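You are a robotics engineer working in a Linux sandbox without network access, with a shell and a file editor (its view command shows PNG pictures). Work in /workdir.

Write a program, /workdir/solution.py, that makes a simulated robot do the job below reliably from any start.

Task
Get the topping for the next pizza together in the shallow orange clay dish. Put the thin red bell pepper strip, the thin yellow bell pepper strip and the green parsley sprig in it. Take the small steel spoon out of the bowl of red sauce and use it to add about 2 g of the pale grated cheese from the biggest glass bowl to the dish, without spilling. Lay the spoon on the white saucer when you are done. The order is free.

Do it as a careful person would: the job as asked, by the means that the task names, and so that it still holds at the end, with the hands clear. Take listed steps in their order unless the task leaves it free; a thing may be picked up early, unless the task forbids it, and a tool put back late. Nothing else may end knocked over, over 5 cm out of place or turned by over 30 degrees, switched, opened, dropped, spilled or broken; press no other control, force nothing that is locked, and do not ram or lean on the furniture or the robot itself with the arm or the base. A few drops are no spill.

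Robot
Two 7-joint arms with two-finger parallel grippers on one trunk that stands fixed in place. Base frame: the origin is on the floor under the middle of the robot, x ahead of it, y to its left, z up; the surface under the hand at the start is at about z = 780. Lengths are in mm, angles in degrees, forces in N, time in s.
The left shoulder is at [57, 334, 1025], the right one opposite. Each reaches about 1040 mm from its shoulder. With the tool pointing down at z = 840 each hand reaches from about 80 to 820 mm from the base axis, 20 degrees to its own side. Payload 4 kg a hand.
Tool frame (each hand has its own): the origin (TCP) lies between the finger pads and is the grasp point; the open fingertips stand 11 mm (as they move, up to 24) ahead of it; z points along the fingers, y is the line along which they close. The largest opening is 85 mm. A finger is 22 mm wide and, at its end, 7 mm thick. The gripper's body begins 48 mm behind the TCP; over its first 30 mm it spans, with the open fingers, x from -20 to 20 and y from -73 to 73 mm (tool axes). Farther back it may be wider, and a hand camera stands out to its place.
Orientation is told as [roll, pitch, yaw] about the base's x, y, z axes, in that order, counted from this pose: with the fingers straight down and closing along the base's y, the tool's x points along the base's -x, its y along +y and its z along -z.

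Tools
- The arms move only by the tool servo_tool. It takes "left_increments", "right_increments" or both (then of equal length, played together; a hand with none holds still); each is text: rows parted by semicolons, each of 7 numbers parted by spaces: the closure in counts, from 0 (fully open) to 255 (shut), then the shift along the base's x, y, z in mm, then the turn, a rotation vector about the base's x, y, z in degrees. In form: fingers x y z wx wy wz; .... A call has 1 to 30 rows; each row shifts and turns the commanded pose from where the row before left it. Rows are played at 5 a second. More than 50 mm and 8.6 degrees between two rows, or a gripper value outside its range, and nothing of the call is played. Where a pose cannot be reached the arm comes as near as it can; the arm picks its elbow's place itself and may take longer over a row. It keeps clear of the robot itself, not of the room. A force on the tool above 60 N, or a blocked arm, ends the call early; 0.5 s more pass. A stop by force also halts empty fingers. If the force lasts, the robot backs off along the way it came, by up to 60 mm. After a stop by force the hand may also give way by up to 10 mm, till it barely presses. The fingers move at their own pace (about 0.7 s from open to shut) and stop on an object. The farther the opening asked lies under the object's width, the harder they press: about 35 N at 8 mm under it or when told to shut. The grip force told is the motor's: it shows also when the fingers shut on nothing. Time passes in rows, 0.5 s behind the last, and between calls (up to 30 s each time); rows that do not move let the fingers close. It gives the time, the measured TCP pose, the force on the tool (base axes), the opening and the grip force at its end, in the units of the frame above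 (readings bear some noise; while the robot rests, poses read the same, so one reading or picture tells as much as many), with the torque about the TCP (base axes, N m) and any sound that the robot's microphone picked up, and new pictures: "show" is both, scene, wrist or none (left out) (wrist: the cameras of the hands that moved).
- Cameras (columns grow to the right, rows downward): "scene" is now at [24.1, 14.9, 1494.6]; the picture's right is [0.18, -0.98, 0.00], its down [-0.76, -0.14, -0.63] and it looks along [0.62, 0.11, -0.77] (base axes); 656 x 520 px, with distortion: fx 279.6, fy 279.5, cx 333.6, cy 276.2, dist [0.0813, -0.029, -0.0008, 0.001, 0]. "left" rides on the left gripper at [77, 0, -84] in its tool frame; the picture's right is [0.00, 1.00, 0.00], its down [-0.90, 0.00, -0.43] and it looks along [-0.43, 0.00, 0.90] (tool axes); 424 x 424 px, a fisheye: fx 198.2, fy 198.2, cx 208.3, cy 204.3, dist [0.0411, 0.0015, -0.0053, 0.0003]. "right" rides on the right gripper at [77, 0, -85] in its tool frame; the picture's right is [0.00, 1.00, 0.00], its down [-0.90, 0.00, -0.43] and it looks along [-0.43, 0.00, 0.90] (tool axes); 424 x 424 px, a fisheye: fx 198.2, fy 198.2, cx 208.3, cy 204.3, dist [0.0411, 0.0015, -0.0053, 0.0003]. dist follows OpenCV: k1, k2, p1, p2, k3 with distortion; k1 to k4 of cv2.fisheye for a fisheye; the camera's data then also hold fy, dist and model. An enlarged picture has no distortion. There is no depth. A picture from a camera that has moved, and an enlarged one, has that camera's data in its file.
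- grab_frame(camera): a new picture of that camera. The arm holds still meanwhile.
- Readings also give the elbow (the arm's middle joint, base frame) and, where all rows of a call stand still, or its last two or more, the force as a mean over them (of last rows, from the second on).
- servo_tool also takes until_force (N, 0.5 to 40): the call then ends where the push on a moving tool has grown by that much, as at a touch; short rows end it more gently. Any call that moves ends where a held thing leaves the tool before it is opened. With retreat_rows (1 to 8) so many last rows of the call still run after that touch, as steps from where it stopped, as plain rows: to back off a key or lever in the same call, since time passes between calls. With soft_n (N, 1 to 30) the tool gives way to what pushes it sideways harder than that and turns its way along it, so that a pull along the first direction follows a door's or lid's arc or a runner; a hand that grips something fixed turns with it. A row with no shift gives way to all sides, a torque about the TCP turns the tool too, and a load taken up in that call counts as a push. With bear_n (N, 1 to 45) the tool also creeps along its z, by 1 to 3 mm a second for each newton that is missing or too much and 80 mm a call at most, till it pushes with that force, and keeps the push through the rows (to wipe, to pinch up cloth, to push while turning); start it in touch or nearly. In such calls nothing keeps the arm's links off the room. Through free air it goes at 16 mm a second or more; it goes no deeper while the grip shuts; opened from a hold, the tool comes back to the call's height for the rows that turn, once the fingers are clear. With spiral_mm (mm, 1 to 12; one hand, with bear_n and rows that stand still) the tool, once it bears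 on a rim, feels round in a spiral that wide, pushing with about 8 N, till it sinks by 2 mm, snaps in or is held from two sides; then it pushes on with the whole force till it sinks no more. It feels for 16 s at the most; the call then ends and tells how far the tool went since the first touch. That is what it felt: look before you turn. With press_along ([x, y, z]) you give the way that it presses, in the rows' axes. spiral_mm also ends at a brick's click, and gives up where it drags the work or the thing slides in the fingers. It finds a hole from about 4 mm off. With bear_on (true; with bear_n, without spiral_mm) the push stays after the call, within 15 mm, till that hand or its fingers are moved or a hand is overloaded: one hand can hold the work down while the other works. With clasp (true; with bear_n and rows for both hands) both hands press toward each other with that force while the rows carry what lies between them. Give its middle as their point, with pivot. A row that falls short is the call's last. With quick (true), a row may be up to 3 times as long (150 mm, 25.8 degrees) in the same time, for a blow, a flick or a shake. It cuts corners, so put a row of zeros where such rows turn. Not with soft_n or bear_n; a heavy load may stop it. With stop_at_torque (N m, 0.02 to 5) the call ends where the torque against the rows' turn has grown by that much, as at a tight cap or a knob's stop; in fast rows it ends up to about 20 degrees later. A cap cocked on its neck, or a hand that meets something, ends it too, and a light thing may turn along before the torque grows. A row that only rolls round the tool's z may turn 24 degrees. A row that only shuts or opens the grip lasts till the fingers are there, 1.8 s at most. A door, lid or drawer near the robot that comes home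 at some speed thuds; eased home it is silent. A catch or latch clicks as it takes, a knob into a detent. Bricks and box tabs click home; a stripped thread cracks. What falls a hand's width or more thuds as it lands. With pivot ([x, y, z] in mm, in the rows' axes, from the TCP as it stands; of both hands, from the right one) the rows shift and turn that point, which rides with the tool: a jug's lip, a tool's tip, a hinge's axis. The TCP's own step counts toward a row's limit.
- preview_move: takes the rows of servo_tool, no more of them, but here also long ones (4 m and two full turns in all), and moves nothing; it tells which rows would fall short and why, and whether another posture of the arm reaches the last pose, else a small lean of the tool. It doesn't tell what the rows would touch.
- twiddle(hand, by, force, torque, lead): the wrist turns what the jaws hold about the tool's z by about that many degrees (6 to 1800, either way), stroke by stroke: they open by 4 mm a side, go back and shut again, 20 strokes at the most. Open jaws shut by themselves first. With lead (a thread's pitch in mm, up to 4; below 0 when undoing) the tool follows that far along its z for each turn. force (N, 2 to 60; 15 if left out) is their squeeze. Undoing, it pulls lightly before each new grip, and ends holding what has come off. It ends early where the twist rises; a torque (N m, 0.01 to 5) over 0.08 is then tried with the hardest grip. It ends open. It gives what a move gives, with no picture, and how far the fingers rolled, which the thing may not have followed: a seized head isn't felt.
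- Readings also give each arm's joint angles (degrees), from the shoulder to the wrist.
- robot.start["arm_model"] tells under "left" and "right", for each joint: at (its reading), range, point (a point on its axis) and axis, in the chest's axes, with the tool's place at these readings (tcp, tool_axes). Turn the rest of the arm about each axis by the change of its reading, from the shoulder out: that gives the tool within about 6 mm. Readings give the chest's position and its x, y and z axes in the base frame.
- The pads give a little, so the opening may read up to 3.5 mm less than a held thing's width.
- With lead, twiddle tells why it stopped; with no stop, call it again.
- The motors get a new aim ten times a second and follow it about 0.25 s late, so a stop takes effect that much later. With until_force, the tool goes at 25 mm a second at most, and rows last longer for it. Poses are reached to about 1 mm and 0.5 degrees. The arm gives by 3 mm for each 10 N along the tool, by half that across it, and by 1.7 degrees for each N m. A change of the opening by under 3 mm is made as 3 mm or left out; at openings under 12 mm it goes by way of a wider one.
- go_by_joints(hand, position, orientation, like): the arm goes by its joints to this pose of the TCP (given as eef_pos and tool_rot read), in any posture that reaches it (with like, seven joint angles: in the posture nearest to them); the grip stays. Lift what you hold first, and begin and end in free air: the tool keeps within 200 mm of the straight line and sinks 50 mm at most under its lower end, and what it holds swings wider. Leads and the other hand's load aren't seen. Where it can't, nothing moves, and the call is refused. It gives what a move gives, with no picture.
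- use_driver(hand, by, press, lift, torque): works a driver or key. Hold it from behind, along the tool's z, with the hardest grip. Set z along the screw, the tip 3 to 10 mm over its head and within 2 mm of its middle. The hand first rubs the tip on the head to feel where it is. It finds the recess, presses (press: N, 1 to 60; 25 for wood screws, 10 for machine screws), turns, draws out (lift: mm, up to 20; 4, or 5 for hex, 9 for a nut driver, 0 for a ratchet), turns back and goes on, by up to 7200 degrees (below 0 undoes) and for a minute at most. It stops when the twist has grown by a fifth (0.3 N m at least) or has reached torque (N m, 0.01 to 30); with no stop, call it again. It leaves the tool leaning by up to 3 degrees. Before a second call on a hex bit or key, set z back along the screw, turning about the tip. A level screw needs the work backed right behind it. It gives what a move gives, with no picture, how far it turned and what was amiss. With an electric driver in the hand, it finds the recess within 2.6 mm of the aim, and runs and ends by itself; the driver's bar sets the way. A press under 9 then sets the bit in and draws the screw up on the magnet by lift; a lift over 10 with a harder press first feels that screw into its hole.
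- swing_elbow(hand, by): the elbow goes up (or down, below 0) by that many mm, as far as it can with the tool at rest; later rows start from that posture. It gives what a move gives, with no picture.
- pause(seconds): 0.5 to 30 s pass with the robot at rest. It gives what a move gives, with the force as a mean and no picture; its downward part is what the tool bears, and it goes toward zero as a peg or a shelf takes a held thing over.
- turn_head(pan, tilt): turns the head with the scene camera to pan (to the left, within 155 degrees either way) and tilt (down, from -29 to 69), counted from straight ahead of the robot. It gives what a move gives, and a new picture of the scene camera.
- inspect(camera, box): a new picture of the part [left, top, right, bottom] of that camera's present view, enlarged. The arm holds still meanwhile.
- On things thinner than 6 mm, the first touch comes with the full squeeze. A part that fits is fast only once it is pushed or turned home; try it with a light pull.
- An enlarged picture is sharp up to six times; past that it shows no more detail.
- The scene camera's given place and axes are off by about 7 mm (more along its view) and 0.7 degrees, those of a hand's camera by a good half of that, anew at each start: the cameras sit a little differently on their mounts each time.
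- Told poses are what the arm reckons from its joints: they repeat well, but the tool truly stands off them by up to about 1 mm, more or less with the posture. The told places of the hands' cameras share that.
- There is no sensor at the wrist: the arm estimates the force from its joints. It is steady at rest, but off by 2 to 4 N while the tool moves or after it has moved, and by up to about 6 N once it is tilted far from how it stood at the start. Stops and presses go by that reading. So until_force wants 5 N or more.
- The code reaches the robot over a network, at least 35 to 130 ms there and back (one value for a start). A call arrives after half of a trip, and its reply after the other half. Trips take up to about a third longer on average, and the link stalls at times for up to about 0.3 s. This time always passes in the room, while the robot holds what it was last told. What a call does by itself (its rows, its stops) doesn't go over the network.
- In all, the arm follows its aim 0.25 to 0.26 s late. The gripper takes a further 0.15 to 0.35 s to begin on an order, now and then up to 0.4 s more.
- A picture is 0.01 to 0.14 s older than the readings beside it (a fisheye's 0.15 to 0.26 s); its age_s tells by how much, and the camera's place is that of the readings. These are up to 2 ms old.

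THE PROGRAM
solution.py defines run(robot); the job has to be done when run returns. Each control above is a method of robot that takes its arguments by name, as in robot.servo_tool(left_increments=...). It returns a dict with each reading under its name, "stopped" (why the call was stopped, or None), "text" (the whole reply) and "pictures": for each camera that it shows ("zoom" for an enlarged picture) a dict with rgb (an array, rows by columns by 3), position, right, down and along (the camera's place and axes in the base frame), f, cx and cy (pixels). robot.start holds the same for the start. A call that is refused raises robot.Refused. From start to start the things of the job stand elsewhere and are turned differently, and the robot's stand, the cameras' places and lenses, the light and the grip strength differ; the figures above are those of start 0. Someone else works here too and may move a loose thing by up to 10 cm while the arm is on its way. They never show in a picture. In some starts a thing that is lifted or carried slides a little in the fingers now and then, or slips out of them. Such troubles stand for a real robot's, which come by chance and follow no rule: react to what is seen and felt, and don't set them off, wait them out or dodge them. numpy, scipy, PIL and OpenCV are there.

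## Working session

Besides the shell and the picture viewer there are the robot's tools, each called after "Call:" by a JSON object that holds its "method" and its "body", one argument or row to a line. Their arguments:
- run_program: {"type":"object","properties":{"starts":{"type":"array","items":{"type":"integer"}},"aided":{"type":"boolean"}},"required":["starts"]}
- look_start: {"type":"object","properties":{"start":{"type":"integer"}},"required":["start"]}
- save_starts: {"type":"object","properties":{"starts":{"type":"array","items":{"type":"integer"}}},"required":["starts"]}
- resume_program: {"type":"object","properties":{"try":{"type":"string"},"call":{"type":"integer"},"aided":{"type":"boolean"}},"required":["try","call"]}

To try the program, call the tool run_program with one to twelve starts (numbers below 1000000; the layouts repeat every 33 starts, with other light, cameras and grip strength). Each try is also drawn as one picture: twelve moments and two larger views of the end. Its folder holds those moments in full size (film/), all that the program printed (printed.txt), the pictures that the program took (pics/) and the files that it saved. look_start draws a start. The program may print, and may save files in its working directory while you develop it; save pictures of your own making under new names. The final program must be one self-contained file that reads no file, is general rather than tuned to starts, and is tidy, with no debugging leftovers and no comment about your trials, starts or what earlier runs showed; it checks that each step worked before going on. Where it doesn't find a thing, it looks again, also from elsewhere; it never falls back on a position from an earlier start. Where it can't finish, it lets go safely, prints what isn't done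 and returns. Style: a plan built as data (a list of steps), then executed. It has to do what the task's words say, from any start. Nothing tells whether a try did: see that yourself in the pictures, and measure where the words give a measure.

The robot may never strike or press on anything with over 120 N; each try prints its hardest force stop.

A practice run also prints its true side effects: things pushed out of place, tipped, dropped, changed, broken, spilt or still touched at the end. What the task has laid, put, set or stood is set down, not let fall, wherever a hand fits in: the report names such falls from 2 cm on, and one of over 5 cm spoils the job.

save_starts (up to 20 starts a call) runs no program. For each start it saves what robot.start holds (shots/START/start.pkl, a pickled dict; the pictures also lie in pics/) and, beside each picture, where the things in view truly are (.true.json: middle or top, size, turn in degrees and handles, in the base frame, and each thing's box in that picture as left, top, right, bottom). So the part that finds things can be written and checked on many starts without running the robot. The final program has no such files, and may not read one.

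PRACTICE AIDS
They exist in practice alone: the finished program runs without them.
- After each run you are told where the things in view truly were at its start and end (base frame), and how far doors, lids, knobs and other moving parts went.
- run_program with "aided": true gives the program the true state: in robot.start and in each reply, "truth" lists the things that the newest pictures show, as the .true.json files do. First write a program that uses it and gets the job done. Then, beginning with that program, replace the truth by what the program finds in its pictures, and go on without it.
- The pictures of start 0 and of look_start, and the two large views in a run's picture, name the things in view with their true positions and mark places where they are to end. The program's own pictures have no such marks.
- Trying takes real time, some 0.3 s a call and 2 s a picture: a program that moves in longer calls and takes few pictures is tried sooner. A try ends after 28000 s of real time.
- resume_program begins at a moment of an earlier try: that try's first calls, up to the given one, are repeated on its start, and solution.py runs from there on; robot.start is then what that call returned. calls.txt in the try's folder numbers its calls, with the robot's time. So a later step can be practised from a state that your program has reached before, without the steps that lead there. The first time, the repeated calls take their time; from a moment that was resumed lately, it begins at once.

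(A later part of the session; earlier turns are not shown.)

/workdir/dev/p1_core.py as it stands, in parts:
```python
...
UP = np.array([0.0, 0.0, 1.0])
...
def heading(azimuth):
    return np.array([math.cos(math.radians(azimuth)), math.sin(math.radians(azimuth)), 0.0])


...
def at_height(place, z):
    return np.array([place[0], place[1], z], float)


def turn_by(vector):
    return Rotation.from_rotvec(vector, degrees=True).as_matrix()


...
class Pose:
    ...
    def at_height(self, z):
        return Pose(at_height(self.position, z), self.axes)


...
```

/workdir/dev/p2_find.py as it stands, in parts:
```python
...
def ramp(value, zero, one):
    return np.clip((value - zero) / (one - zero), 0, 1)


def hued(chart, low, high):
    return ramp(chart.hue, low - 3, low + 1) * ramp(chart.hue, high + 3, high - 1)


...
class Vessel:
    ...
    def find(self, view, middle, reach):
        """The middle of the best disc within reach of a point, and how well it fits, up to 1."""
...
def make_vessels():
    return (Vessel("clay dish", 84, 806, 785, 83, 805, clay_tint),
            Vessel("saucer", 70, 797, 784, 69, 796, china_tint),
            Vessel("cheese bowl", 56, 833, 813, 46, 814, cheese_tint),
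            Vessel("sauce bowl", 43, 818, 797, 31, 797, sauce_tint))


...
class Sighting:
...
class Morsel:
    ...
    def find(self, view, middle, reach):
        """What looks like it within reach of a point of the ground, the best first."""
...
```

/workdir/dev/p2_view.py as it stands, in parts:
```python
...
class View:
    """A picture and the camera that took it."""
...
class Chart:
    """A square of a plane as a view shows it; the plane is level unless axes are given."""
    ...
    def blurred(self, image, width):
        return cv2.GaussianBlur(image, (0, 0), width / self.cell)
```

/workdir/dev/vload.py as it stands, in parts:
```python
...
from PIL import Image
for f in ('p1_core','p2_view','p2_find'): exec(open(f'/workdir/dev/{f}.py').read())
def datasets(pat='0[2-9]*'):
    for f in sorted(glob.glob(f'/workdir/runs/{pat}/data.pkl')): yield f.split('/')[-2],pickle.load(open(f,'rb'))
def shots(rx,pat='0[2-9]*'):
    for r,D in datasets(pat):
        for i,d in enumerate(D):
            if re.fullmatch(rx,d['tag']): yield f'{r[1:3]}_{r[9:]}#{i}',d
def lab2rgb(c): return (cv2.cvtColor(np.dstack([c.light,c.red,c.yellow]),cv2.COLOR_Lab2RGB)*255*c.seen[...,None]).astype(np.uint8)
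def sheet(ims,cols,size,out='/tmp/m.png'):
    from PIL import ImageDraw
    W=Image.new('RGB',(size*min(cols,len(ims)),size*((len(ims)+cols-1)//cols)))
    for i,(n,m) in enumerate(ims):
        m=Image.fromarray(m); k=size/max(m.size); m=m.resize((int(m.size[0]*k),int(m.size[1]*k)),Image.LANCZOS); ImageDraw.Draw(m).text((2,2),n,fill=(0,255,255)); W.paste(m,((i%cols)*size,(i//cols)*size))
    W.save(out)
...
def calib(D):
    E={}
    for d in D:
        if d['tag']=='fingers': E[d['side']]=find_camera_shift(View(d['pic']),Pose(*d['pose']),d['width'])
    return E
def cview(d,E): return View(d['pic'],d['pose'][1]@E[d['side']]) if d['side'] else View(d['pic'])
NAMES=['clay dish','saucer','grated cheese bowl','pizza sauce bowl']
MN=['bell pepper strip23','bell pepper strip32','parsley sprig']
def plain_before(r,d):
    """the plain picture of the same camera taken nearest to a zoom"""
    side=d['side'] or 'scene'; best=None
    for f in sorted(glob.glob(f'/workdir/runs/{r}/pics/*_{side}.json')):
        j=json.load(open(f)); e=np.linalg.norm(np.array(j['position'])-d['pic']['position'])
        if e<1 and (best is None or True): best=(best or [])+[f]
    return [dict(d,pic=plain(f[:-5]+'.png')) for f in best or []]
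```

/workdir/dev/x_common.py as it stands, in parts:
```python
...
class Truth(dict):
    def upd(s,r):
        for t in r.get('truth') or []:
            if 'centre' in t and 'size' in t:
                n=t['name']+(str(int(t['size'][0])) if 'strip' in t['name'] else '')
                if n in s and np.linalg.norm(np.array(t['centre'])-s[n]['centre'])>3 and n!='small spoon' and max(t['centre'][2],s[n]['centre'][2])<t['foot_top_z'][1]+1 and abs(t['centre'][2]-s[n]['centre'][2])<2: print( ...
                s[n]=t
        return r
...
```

View /tmp/m.png

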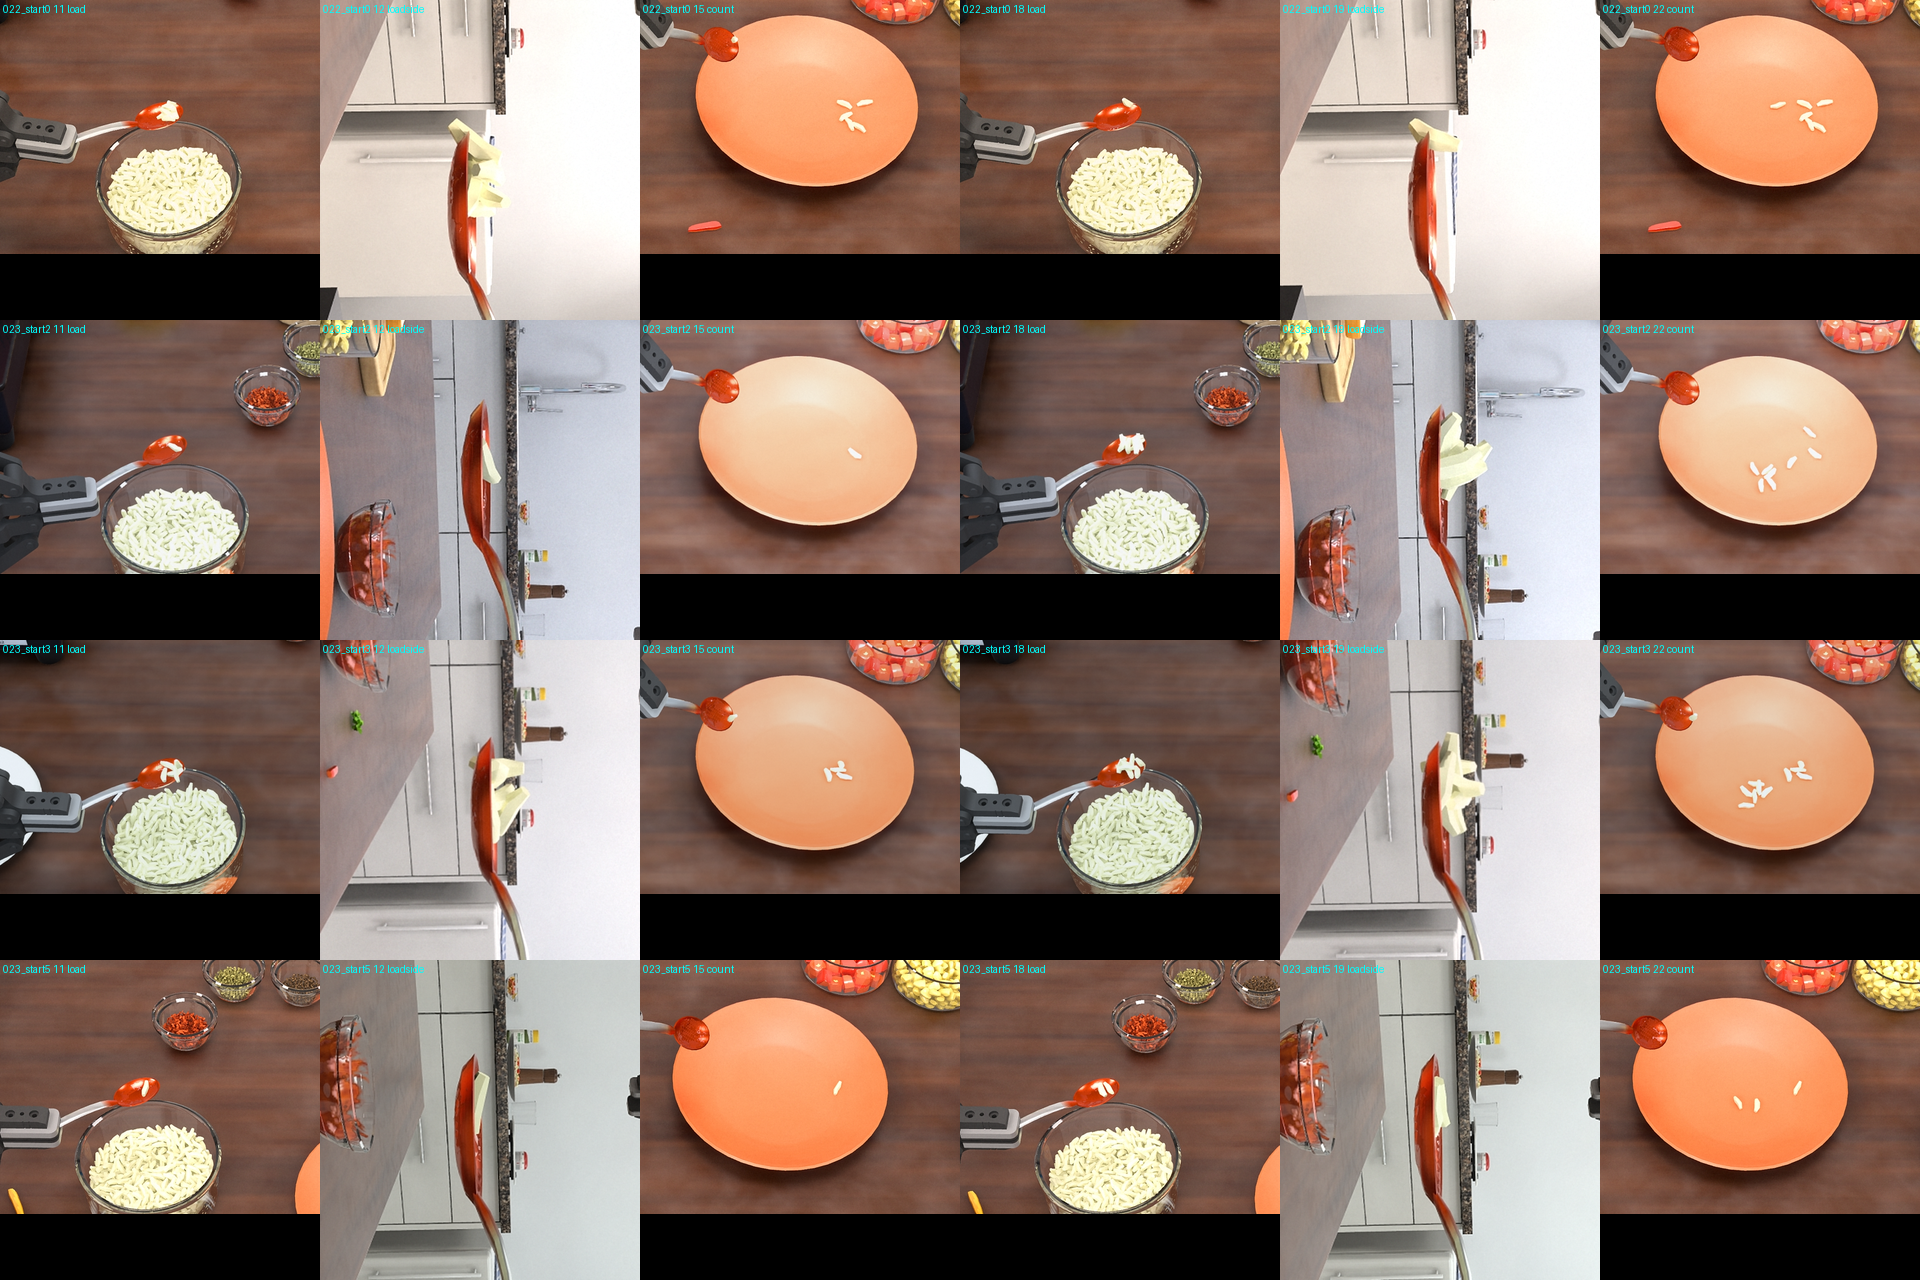

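```bash
cd /workdir && cat > /tmp/t3.py <<'EOF'
exec(open('/workdir/dev/vload.py').read())
ims=[]
def count(view,place):
    c=Chart(view,at_height(place,787),62,0.33)
    red=c.blurred(c.red,0.4)
    ground=cv2.medianBlur(np.clip(red*4,0,255).astype(np.uint8),121)/4
    pale=(red<ground*0.5)&(np.linalg.norm(c.offsets,axis=-1)<60)
    n,lab,st,_=cv2.connectedComponentsWithStats(pale.astype(np.uint8))
    a=st[1:,4]*c.cell**2
    return c,pale,a[a>8]
V=make_vessels()[0]
for n,d in shots('count'):
    v=View(d['pic']); p,f=V.find(v,d['aim'],30)
    c,pale,a=count(v,p); print(n,round(f,2),a.round().astype(int))
    m=lab2rgb(c); e=cv2.morphologyEx(pale.astype(np.uint8),cv2.MORPH_GRADIENT,np.ones((2,2)))>0; m2=m.copy(); m2[e]=(0,0,255)
    ims.append((n,np.ascontiguousarray(m[::-1,::-1][40:-40,40:-40])))
sheet(ims,5,390)
EOF
python /tmp/t3.py
```

```text
22_0#15 0.84 [153  60  57]
22_0#22 0.85 [153  60  49  57]
23_2#15 0.76 [ 53 211]
23_2#22 0.76 [ 39 134  39  49  53  43 203  15]
23_3#15 0.95 [173]
23_3#22 0.94 [272 172]
23_5#15 0.93 [47]
23_5#22 0.93 [48 42 47]
23_7#15 0.97 [ 55 106]
23_7#22 0.97 [ 55  47 106]
23_8#15 0.96 [57]
23_8#22 0.96 [45 58]
23_9#15 0.87 [137  44  44]
23_9#22 0.87 [238 137  44  45]
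```

View /tmp/m.png

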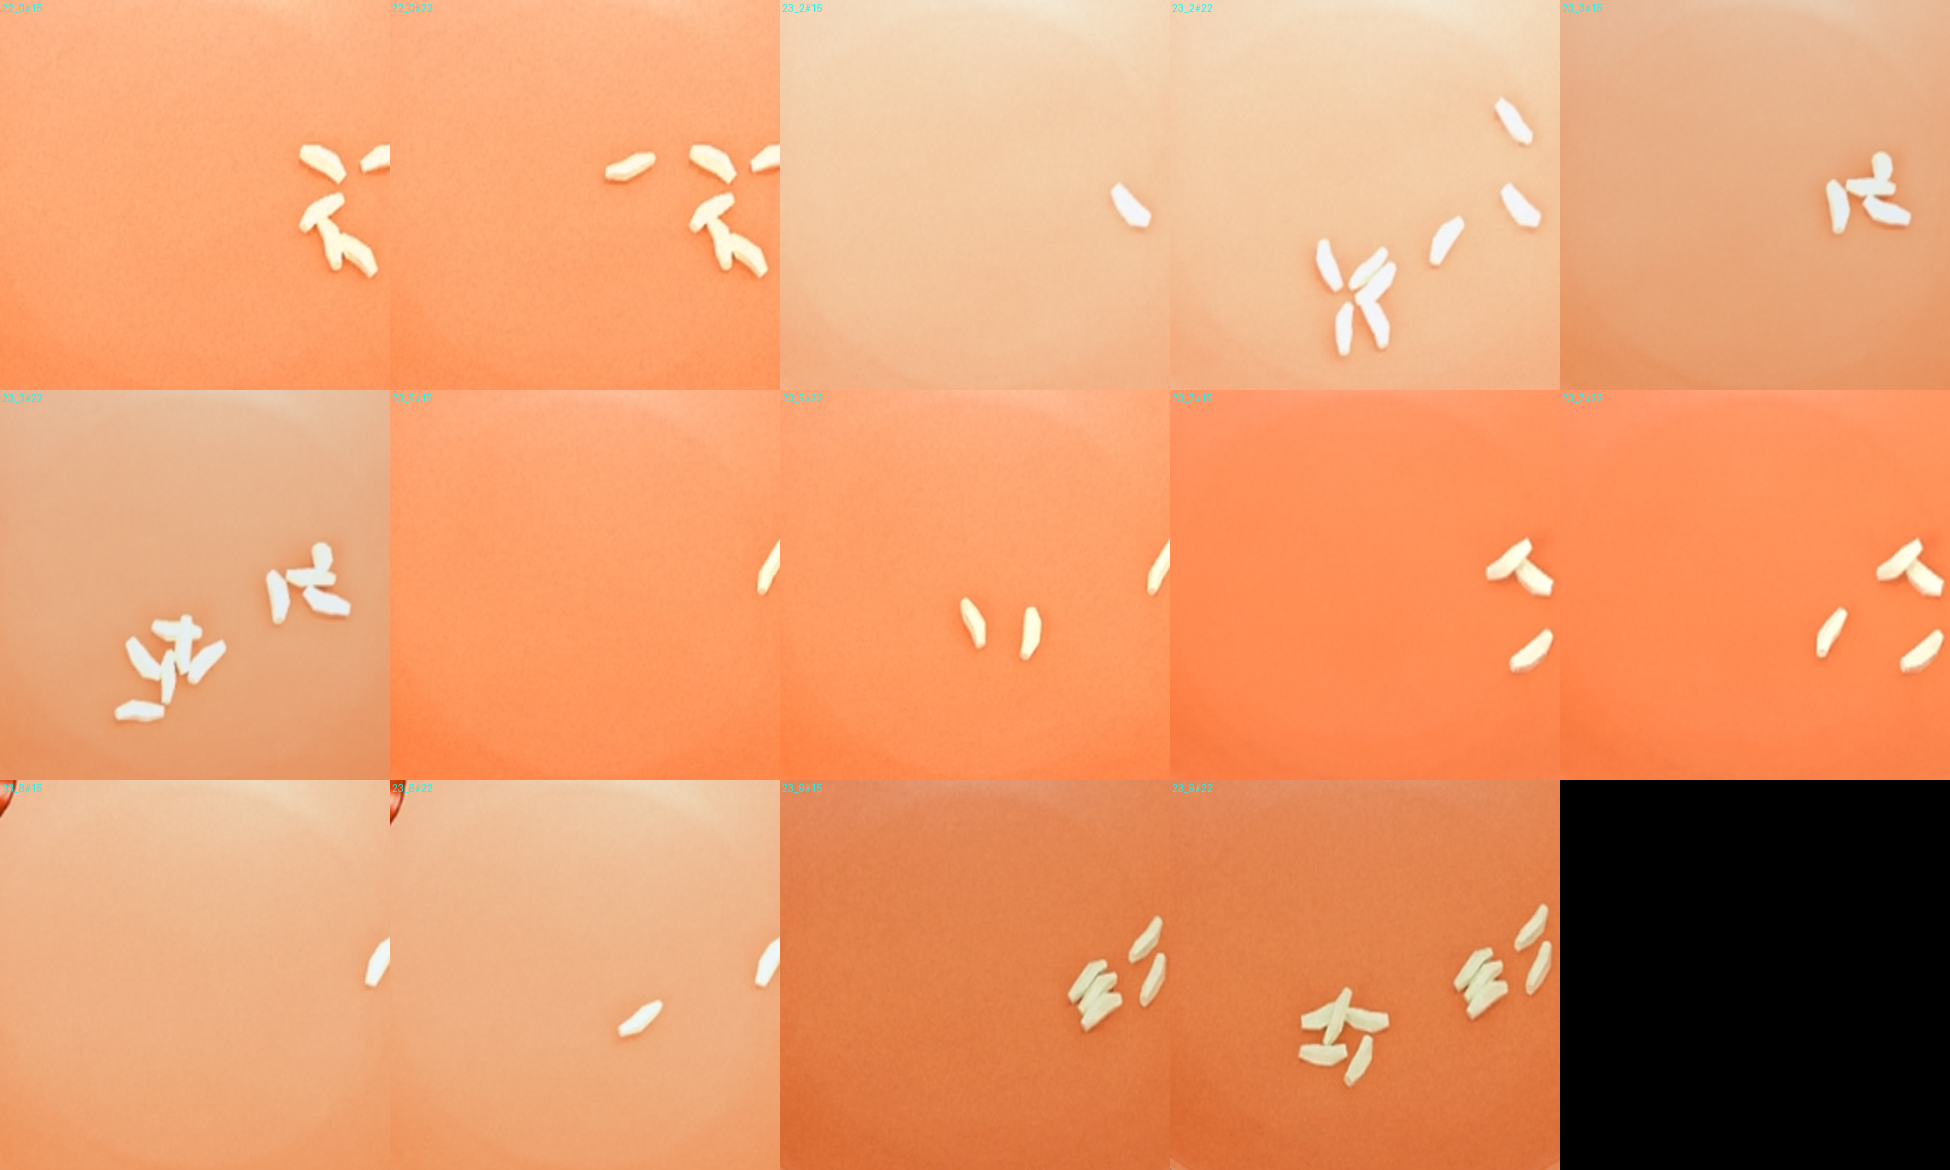

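```bash
cd /workdir && cat > dev/p2_spoon.py <<'EOF'


HANDLE_PITCH = 24.0
HANDLE_END_HEIGHT = 830.0
HANDLE_END_RADIUS = 63.0
SHRED_AREA = 46.0


def spoon_axes(azimuth, pitch, roll=0.0):
    """x runs from the handle's end down toward the spoon's bowl, which opens toward z."""
    return turn_by(UP * azimuth) @ turn_by([0, pitch, 0]) @ turn_by([roll, 0, 0])


def find_handle(view, guesses, reach):
    """The end of a handle that sticks out of a bowl: a grey stripe near one of the guesses."""
    best = None
    for guess in guesses:
        chart = Chart(view, guess.place, reach + 32, 0.5, spoon_axes(guess.azimuth, HANDLE_PITCH))
        grey = chart.blurred(0.3 * chart.light - chart.red - 0.5 * chart.yellow, 0.5)
        stripe = ramp(grey - np.maximum(np.roll(grey, 13, 1), np.roll(grey, -13, 1)), 0, 12) * chart.seen
        along, across = np.mgrid[-60:61, -12:13] * chart.cell
        weight = np.exp(-(across / 2.5) ** 2) * np.where(along < 0, -1.0 * (along > -6), 1 + (along < 6))
        fit = cv2.filter2D(stripe.astype(np.float32), -1, weight / weight[weight > 0].sum())
        fit[np.abs(chart.offsets).max(-1) > reach] = 0
        if best is None or fit.max() > best.fit:
            sight = chart.points[np.unravel_index(fit.argmax(), fit.shape)] - view.camera.position
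            end = view.camera.position + sight * (HANDLE_END_HEIGHT - view.camera.position[2]) / sight[2]
            best = Sighting(end, guess.azimuth, fit.max())
    return best


def count_shreds(view, dish):
    """How many shreds of cheese lie in the dish, by the pale patches on the clay."""
    chart = Chart(view, at_height(dish.place, dish.floor + 2), 64, 0.33)
    lab = chart.blurred(np.dstack([chart.light, chart.red, chart.yellow]), 0.4)
    clay = cv2.medianBlur(np.clip(lab * 2 + 20, 0, 255).astype(np.uint8), 121) / 2 - 10
    paler = (lab - clay) @ [0.5, -1, -0.5] * (np.linalg.norm(chart.offsets, axis=-1) < 62)
    pale = paler > np.maximum(9, cv2.dilate(paler, np.ones((15, 15))) / 2)
    areas = cv2.connectedComponentsWithStats(pale.astype(np.uint8))[2][1:, cv2.CC_STAT_AREA] * chart.cell ** 2
    return int(np.round(areas / SHRED_AREA).sum())
EOF
sed -i "s/for f in ('p1_core','p2_view','p2_find')/for f in ('p1_core','p2_view','p2_find','p2_spoon')/" dev/vload.py
cat > /tmp/t4.py <<'EOF'
exec(open('/workdir/dev/vload.py').read())
import time
V=make_vessels()
for n,d in shots('count'):
    v=View(d['pic']); V[0].place,f=V[0].find(v,d['aim'],30); print(n,count_shreds(v,V[0]),end='; ')
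print('\ntrue 5 6 1 8 4 10 1 3 3 4 1 2 5 10')
for r,D in datasets():
    E=calib(D); out=r
    t=D[7]['truth']['small spoon']; S=spoon_axes(t['yaw']-180,t['tilt']); end=np.array(t['centre'])+S@[-47.5,0,5]
    d=D[2]; v=View(d['pic']); p,f=V[3].find(v,D[7]['truth']['pizza sauce bowl']['centre'],50)
    t0=time.time(); h=find_handle(v,[Sighting(at_height(p,830)-63*heading(a),a,0) for a in range(-180,180,6)],10)
    print(r,'true',end.round(1),t['yaw'],t['tilt'],'scene',(h.place-end).round(1),h.azimuth,round(h.fit,2),'bowl',(p-D[7]['truth']['pizza sauce bowl']['centre'])[:2].round(),round(time.time()-t0,1))
    for d in D[7:9]:
      for dd in [d]+plain_before(r,d)[-1:]:
        h=find_handle(cview(dd,E),[Sighting(end+[4,-5,0],a,0) for a in range(-70,-40,2)],15)
        print('   ',d['tag'],dd['pic'].get('model'),((h.place-end)@spoon_axes(-54,0)).round(1),h.azimuth,round(h.fit,2))
EOF
python /tmp/t4.py
```

```text
22_0#15 5; 22_0#22 6; 23_2#15 1; 23_2#22 8; 23_3#15 3; 23_3#22 10; 23_5#15 1; 23_5#22 3; 23_7#15 3; 23_7#22 4; 23_8#15 1; 23_8#22 2; 23_9#15 5; 23_9#22 10; 
true 5 6 1 8 4 10 1 3 3 4 1 2 5 10
022_start0 true [ 493.7 -290.5  829.9] 126.0 24 scene [13.9 -2.1  0.1] -48 0.86 bowl [18. -5.] 0.4
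    sauce110 None [-1.5  0.5  0.1] -56 0.87
    sauce110 fisheye [-0.7  0.3  0.1] -56 0.82
    sauce45 None [-0.5  1.4  0.1] -56 0.89
    sauce45 fisheye [-0.5  2.5  0.1] -56 0.87Traceback (most recent call last):
  File "/tmp/t4.py", line 9, in <module>
    t=D[7]['truth']['small spoon']; S=spoon_axes(t['yaw']-180,t['tilt']); end=np.array(t['centre'])+S@[-47.5,0,5]
      ~^^^
IndexError: list index out of range
```

```bash
cd /workdir && sed -i "s/^for r,D in datasets():/for r,D in datasets('02[23]*'):\n    if len(D)<9: continue/" /tmp/t4.py && python /tmp/t4.py; ls runs | tail -20
```

```text
22_0#15 5; 22_0#22 6; 23_2#15 1; 23_2#22 8; 23_3#15 3; 23_3#22 10; 23_5#15 1; 23_5#22 3; 23_7#15 3; 23_7#22 4; 23_8#15 1; 23_8#22 2; 23_9#15 5; 23_9#22 10; 
true 5 6 1 8 4 10 1 3 3 4 1 2 5 10
022_start0 true [ 493.7 -290.5  829.9] 126.0 24 scene [13.9 -2.1  0.1] -48 0.86 bowl [18. -5.] 0.4
    sauce110 None [-1.5  0.5  0.1] -56 0.87
    sauce110 fisheye [-0.7  0.3  0.1] -56 0.82
    sauce45 None [-0.5  1.4  0.1] -56 0.89
    sauce45 fisheye [-0.5  2.5  0.1] -56 0.87
023_start2 true [ 493.7 -290.5  829.9] 126.0 24 scene [-2.8  1.8  0.1] -54 0.86 bowl [-3.  0.] 0.4
    sauce110 None [-0.9 -0.   0.1] -58 0.88
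    sauce110 fisheye [-0.   1.3  0.1] -58 0.83
    sauce45 None [0.1 1.1 0.1] -56 0.9
    sauce45 fisheye [0.6 1.7 0.1] -56 0.88
023_start3 true [ 443.7 -290.5  829.9] 126.0 24 scene [-5.2  7.8  0.1] -54 0.86 bowl [-6.  6.] 0.4
    sauce110 None [-2.1  1.2  0.1] -56 0.87
    sauce110 fisheye [-2.9  0.9  0.1] -56 0.8
    sauce45 None [-1.1  1.   0.1] -56 0.89
    sauce45 fisheye [-1.6  1.4  0.1] -56 0.85
023_start5 true [ 443.7 -240.5  829.9] 126.0 24 scene [-3.  24.   0.1] -54 0.85 bowl [-3. 24.] 0.4
    sauce110 None [-1.1  4.5  0.1] -54 0.87
    sauce110 fisheye [-1.9  5.7  0.1] -54 0.83
    sauce45 None [-0.7  2.8  0.1] -56 0.9
    sauce45 fisheye [3.  5.1 0.1] -54 0.87
023_start7 true [ 543.7 -190.5  829.9] 126.0 24 scene [ 6.5 -2.5  0.1] -54 0.87 bowl [ 8. -5.] 0.4
    sauce110 None [-1.5  1.6  0.1] -54 0.86
    sauce110 fisheye [13.9  7.   0.1] -46 0.77
    sauce45 None [0.1 3.  0.1] -56 0.89
    sauce45 fisheye [1.8 4.2 0.1] -56 0.83
023_start8 true [ 493.7 -290.5  829.9] 126.0 24 scene [ 3.5 -2.1  0.1] -54 0.85 bowl [ 4. -3.] 0.4
    sauce110 None [-2.8  3.   0.1] -56 0.87
    sauce110 fisheye [-2.3  2.   0.1] -58 0.84
    sauce45 None [-1.2  1.   0.1] -56 0.89
    sauce45 fisheye [-1.2  1.5  0.1] -56 0.86
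023_start9 true [ 543.7 -190.5  829.9] 126.0 24 scene [-25.6   8.9   0.1] -54 0.86 bowl [-26.   9.] 0.4
    sauce110 None [-0.5  2.8  0.1] -56 0.86
    sauce110 fisheye [-1.   4.4  0.1] -58 0.79
    sauce45 None [0.5 2.7 0.1] -56 0.89
    sauce45 fisheye [3.2 5.1 0.1] -56 0.84
018_start9
019_start1
019_start10
019_start11
019_start4
019_start6
019_start9
020_start0
020_start3
021_start1
021_start4
021_start6
022_start0
022_start9
023_start2
023_start3
023_start5
023_start7
023_start8
023_start9
```

```bash
cd /workdir && cat > /tmp/t5.py <<'EOF'
exec(open('/workdir/dev/vload.py').read())
ims=[]
true=[5,1,1,7,4,6,1,2,3,1,1,1,5,5]
for k,(n,d) in enumerate(shots('load')):
    v=View(d['pic']); c=Chart(v,d['aim'],55,0.5)
    red=hued(c,20,55)*ramp(c.chroma,40,50)
    b=c.blurred(red.astype(np.float32),8)*(np.abs(c.offsets).max(-1)<32); mid=c.offsets[np.unravel_index(b.argmax(),b.shape)]
    pale=(c.light>60)&(c.red<12)&(np.linalg.norm(c.offsets-mid-6*heading(-45)[:2],axis=-1)<20)
    pale=cv2.morphologyEx(pale.astype(np.uint8),cv2.MORPH_OPEN,np.ones((5,5)))>0
    m=lab2rgb(c); e=cv2.morphologyEx(pale.astype(np.uint8),cv2.MORPH_GRADIENT,np.ones((2,2)))>0; m[e]=(0,0,255)
    print(n,true[k],pale.sum()*.25,mid); ims.append((f'{n} {true[k]} {pale.sum()*.25}',np.ascontiguousarray(m[::-1,::-1])))
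sheet(ims,5,380)
EOF
python /tmp/t5.py
```

```text
22_0#11 5 213.5 [ 8. 10.]
22_0#18 1 63.5 [10.5  4.5]
23_2#11 1 58.0 [-4.   0.5]
23_2#18 7 259.25 [-7.  4.]
23_3#11 4 211.25 [-6.5  7. ]
23_3#18 6 254.0 [-8.   7.5]
23_5#11 1 54.5 [-6.5 20. ]
23_5#18 2 89.5 [-7.  20.5]
23_7#11 3 154.25 [ 1. -4.]
23_7#18 1 47.75 [ 2.5 -4.5]
23_8#11 1 76.25 [ 0.  -3.5]
23_8#18 1 70.75 [-1.5 -3. ]
23_9#11 5 206.0 [-31.5  -0.5]
23_9#18 5 193.5 [-31.5   0.5]
```

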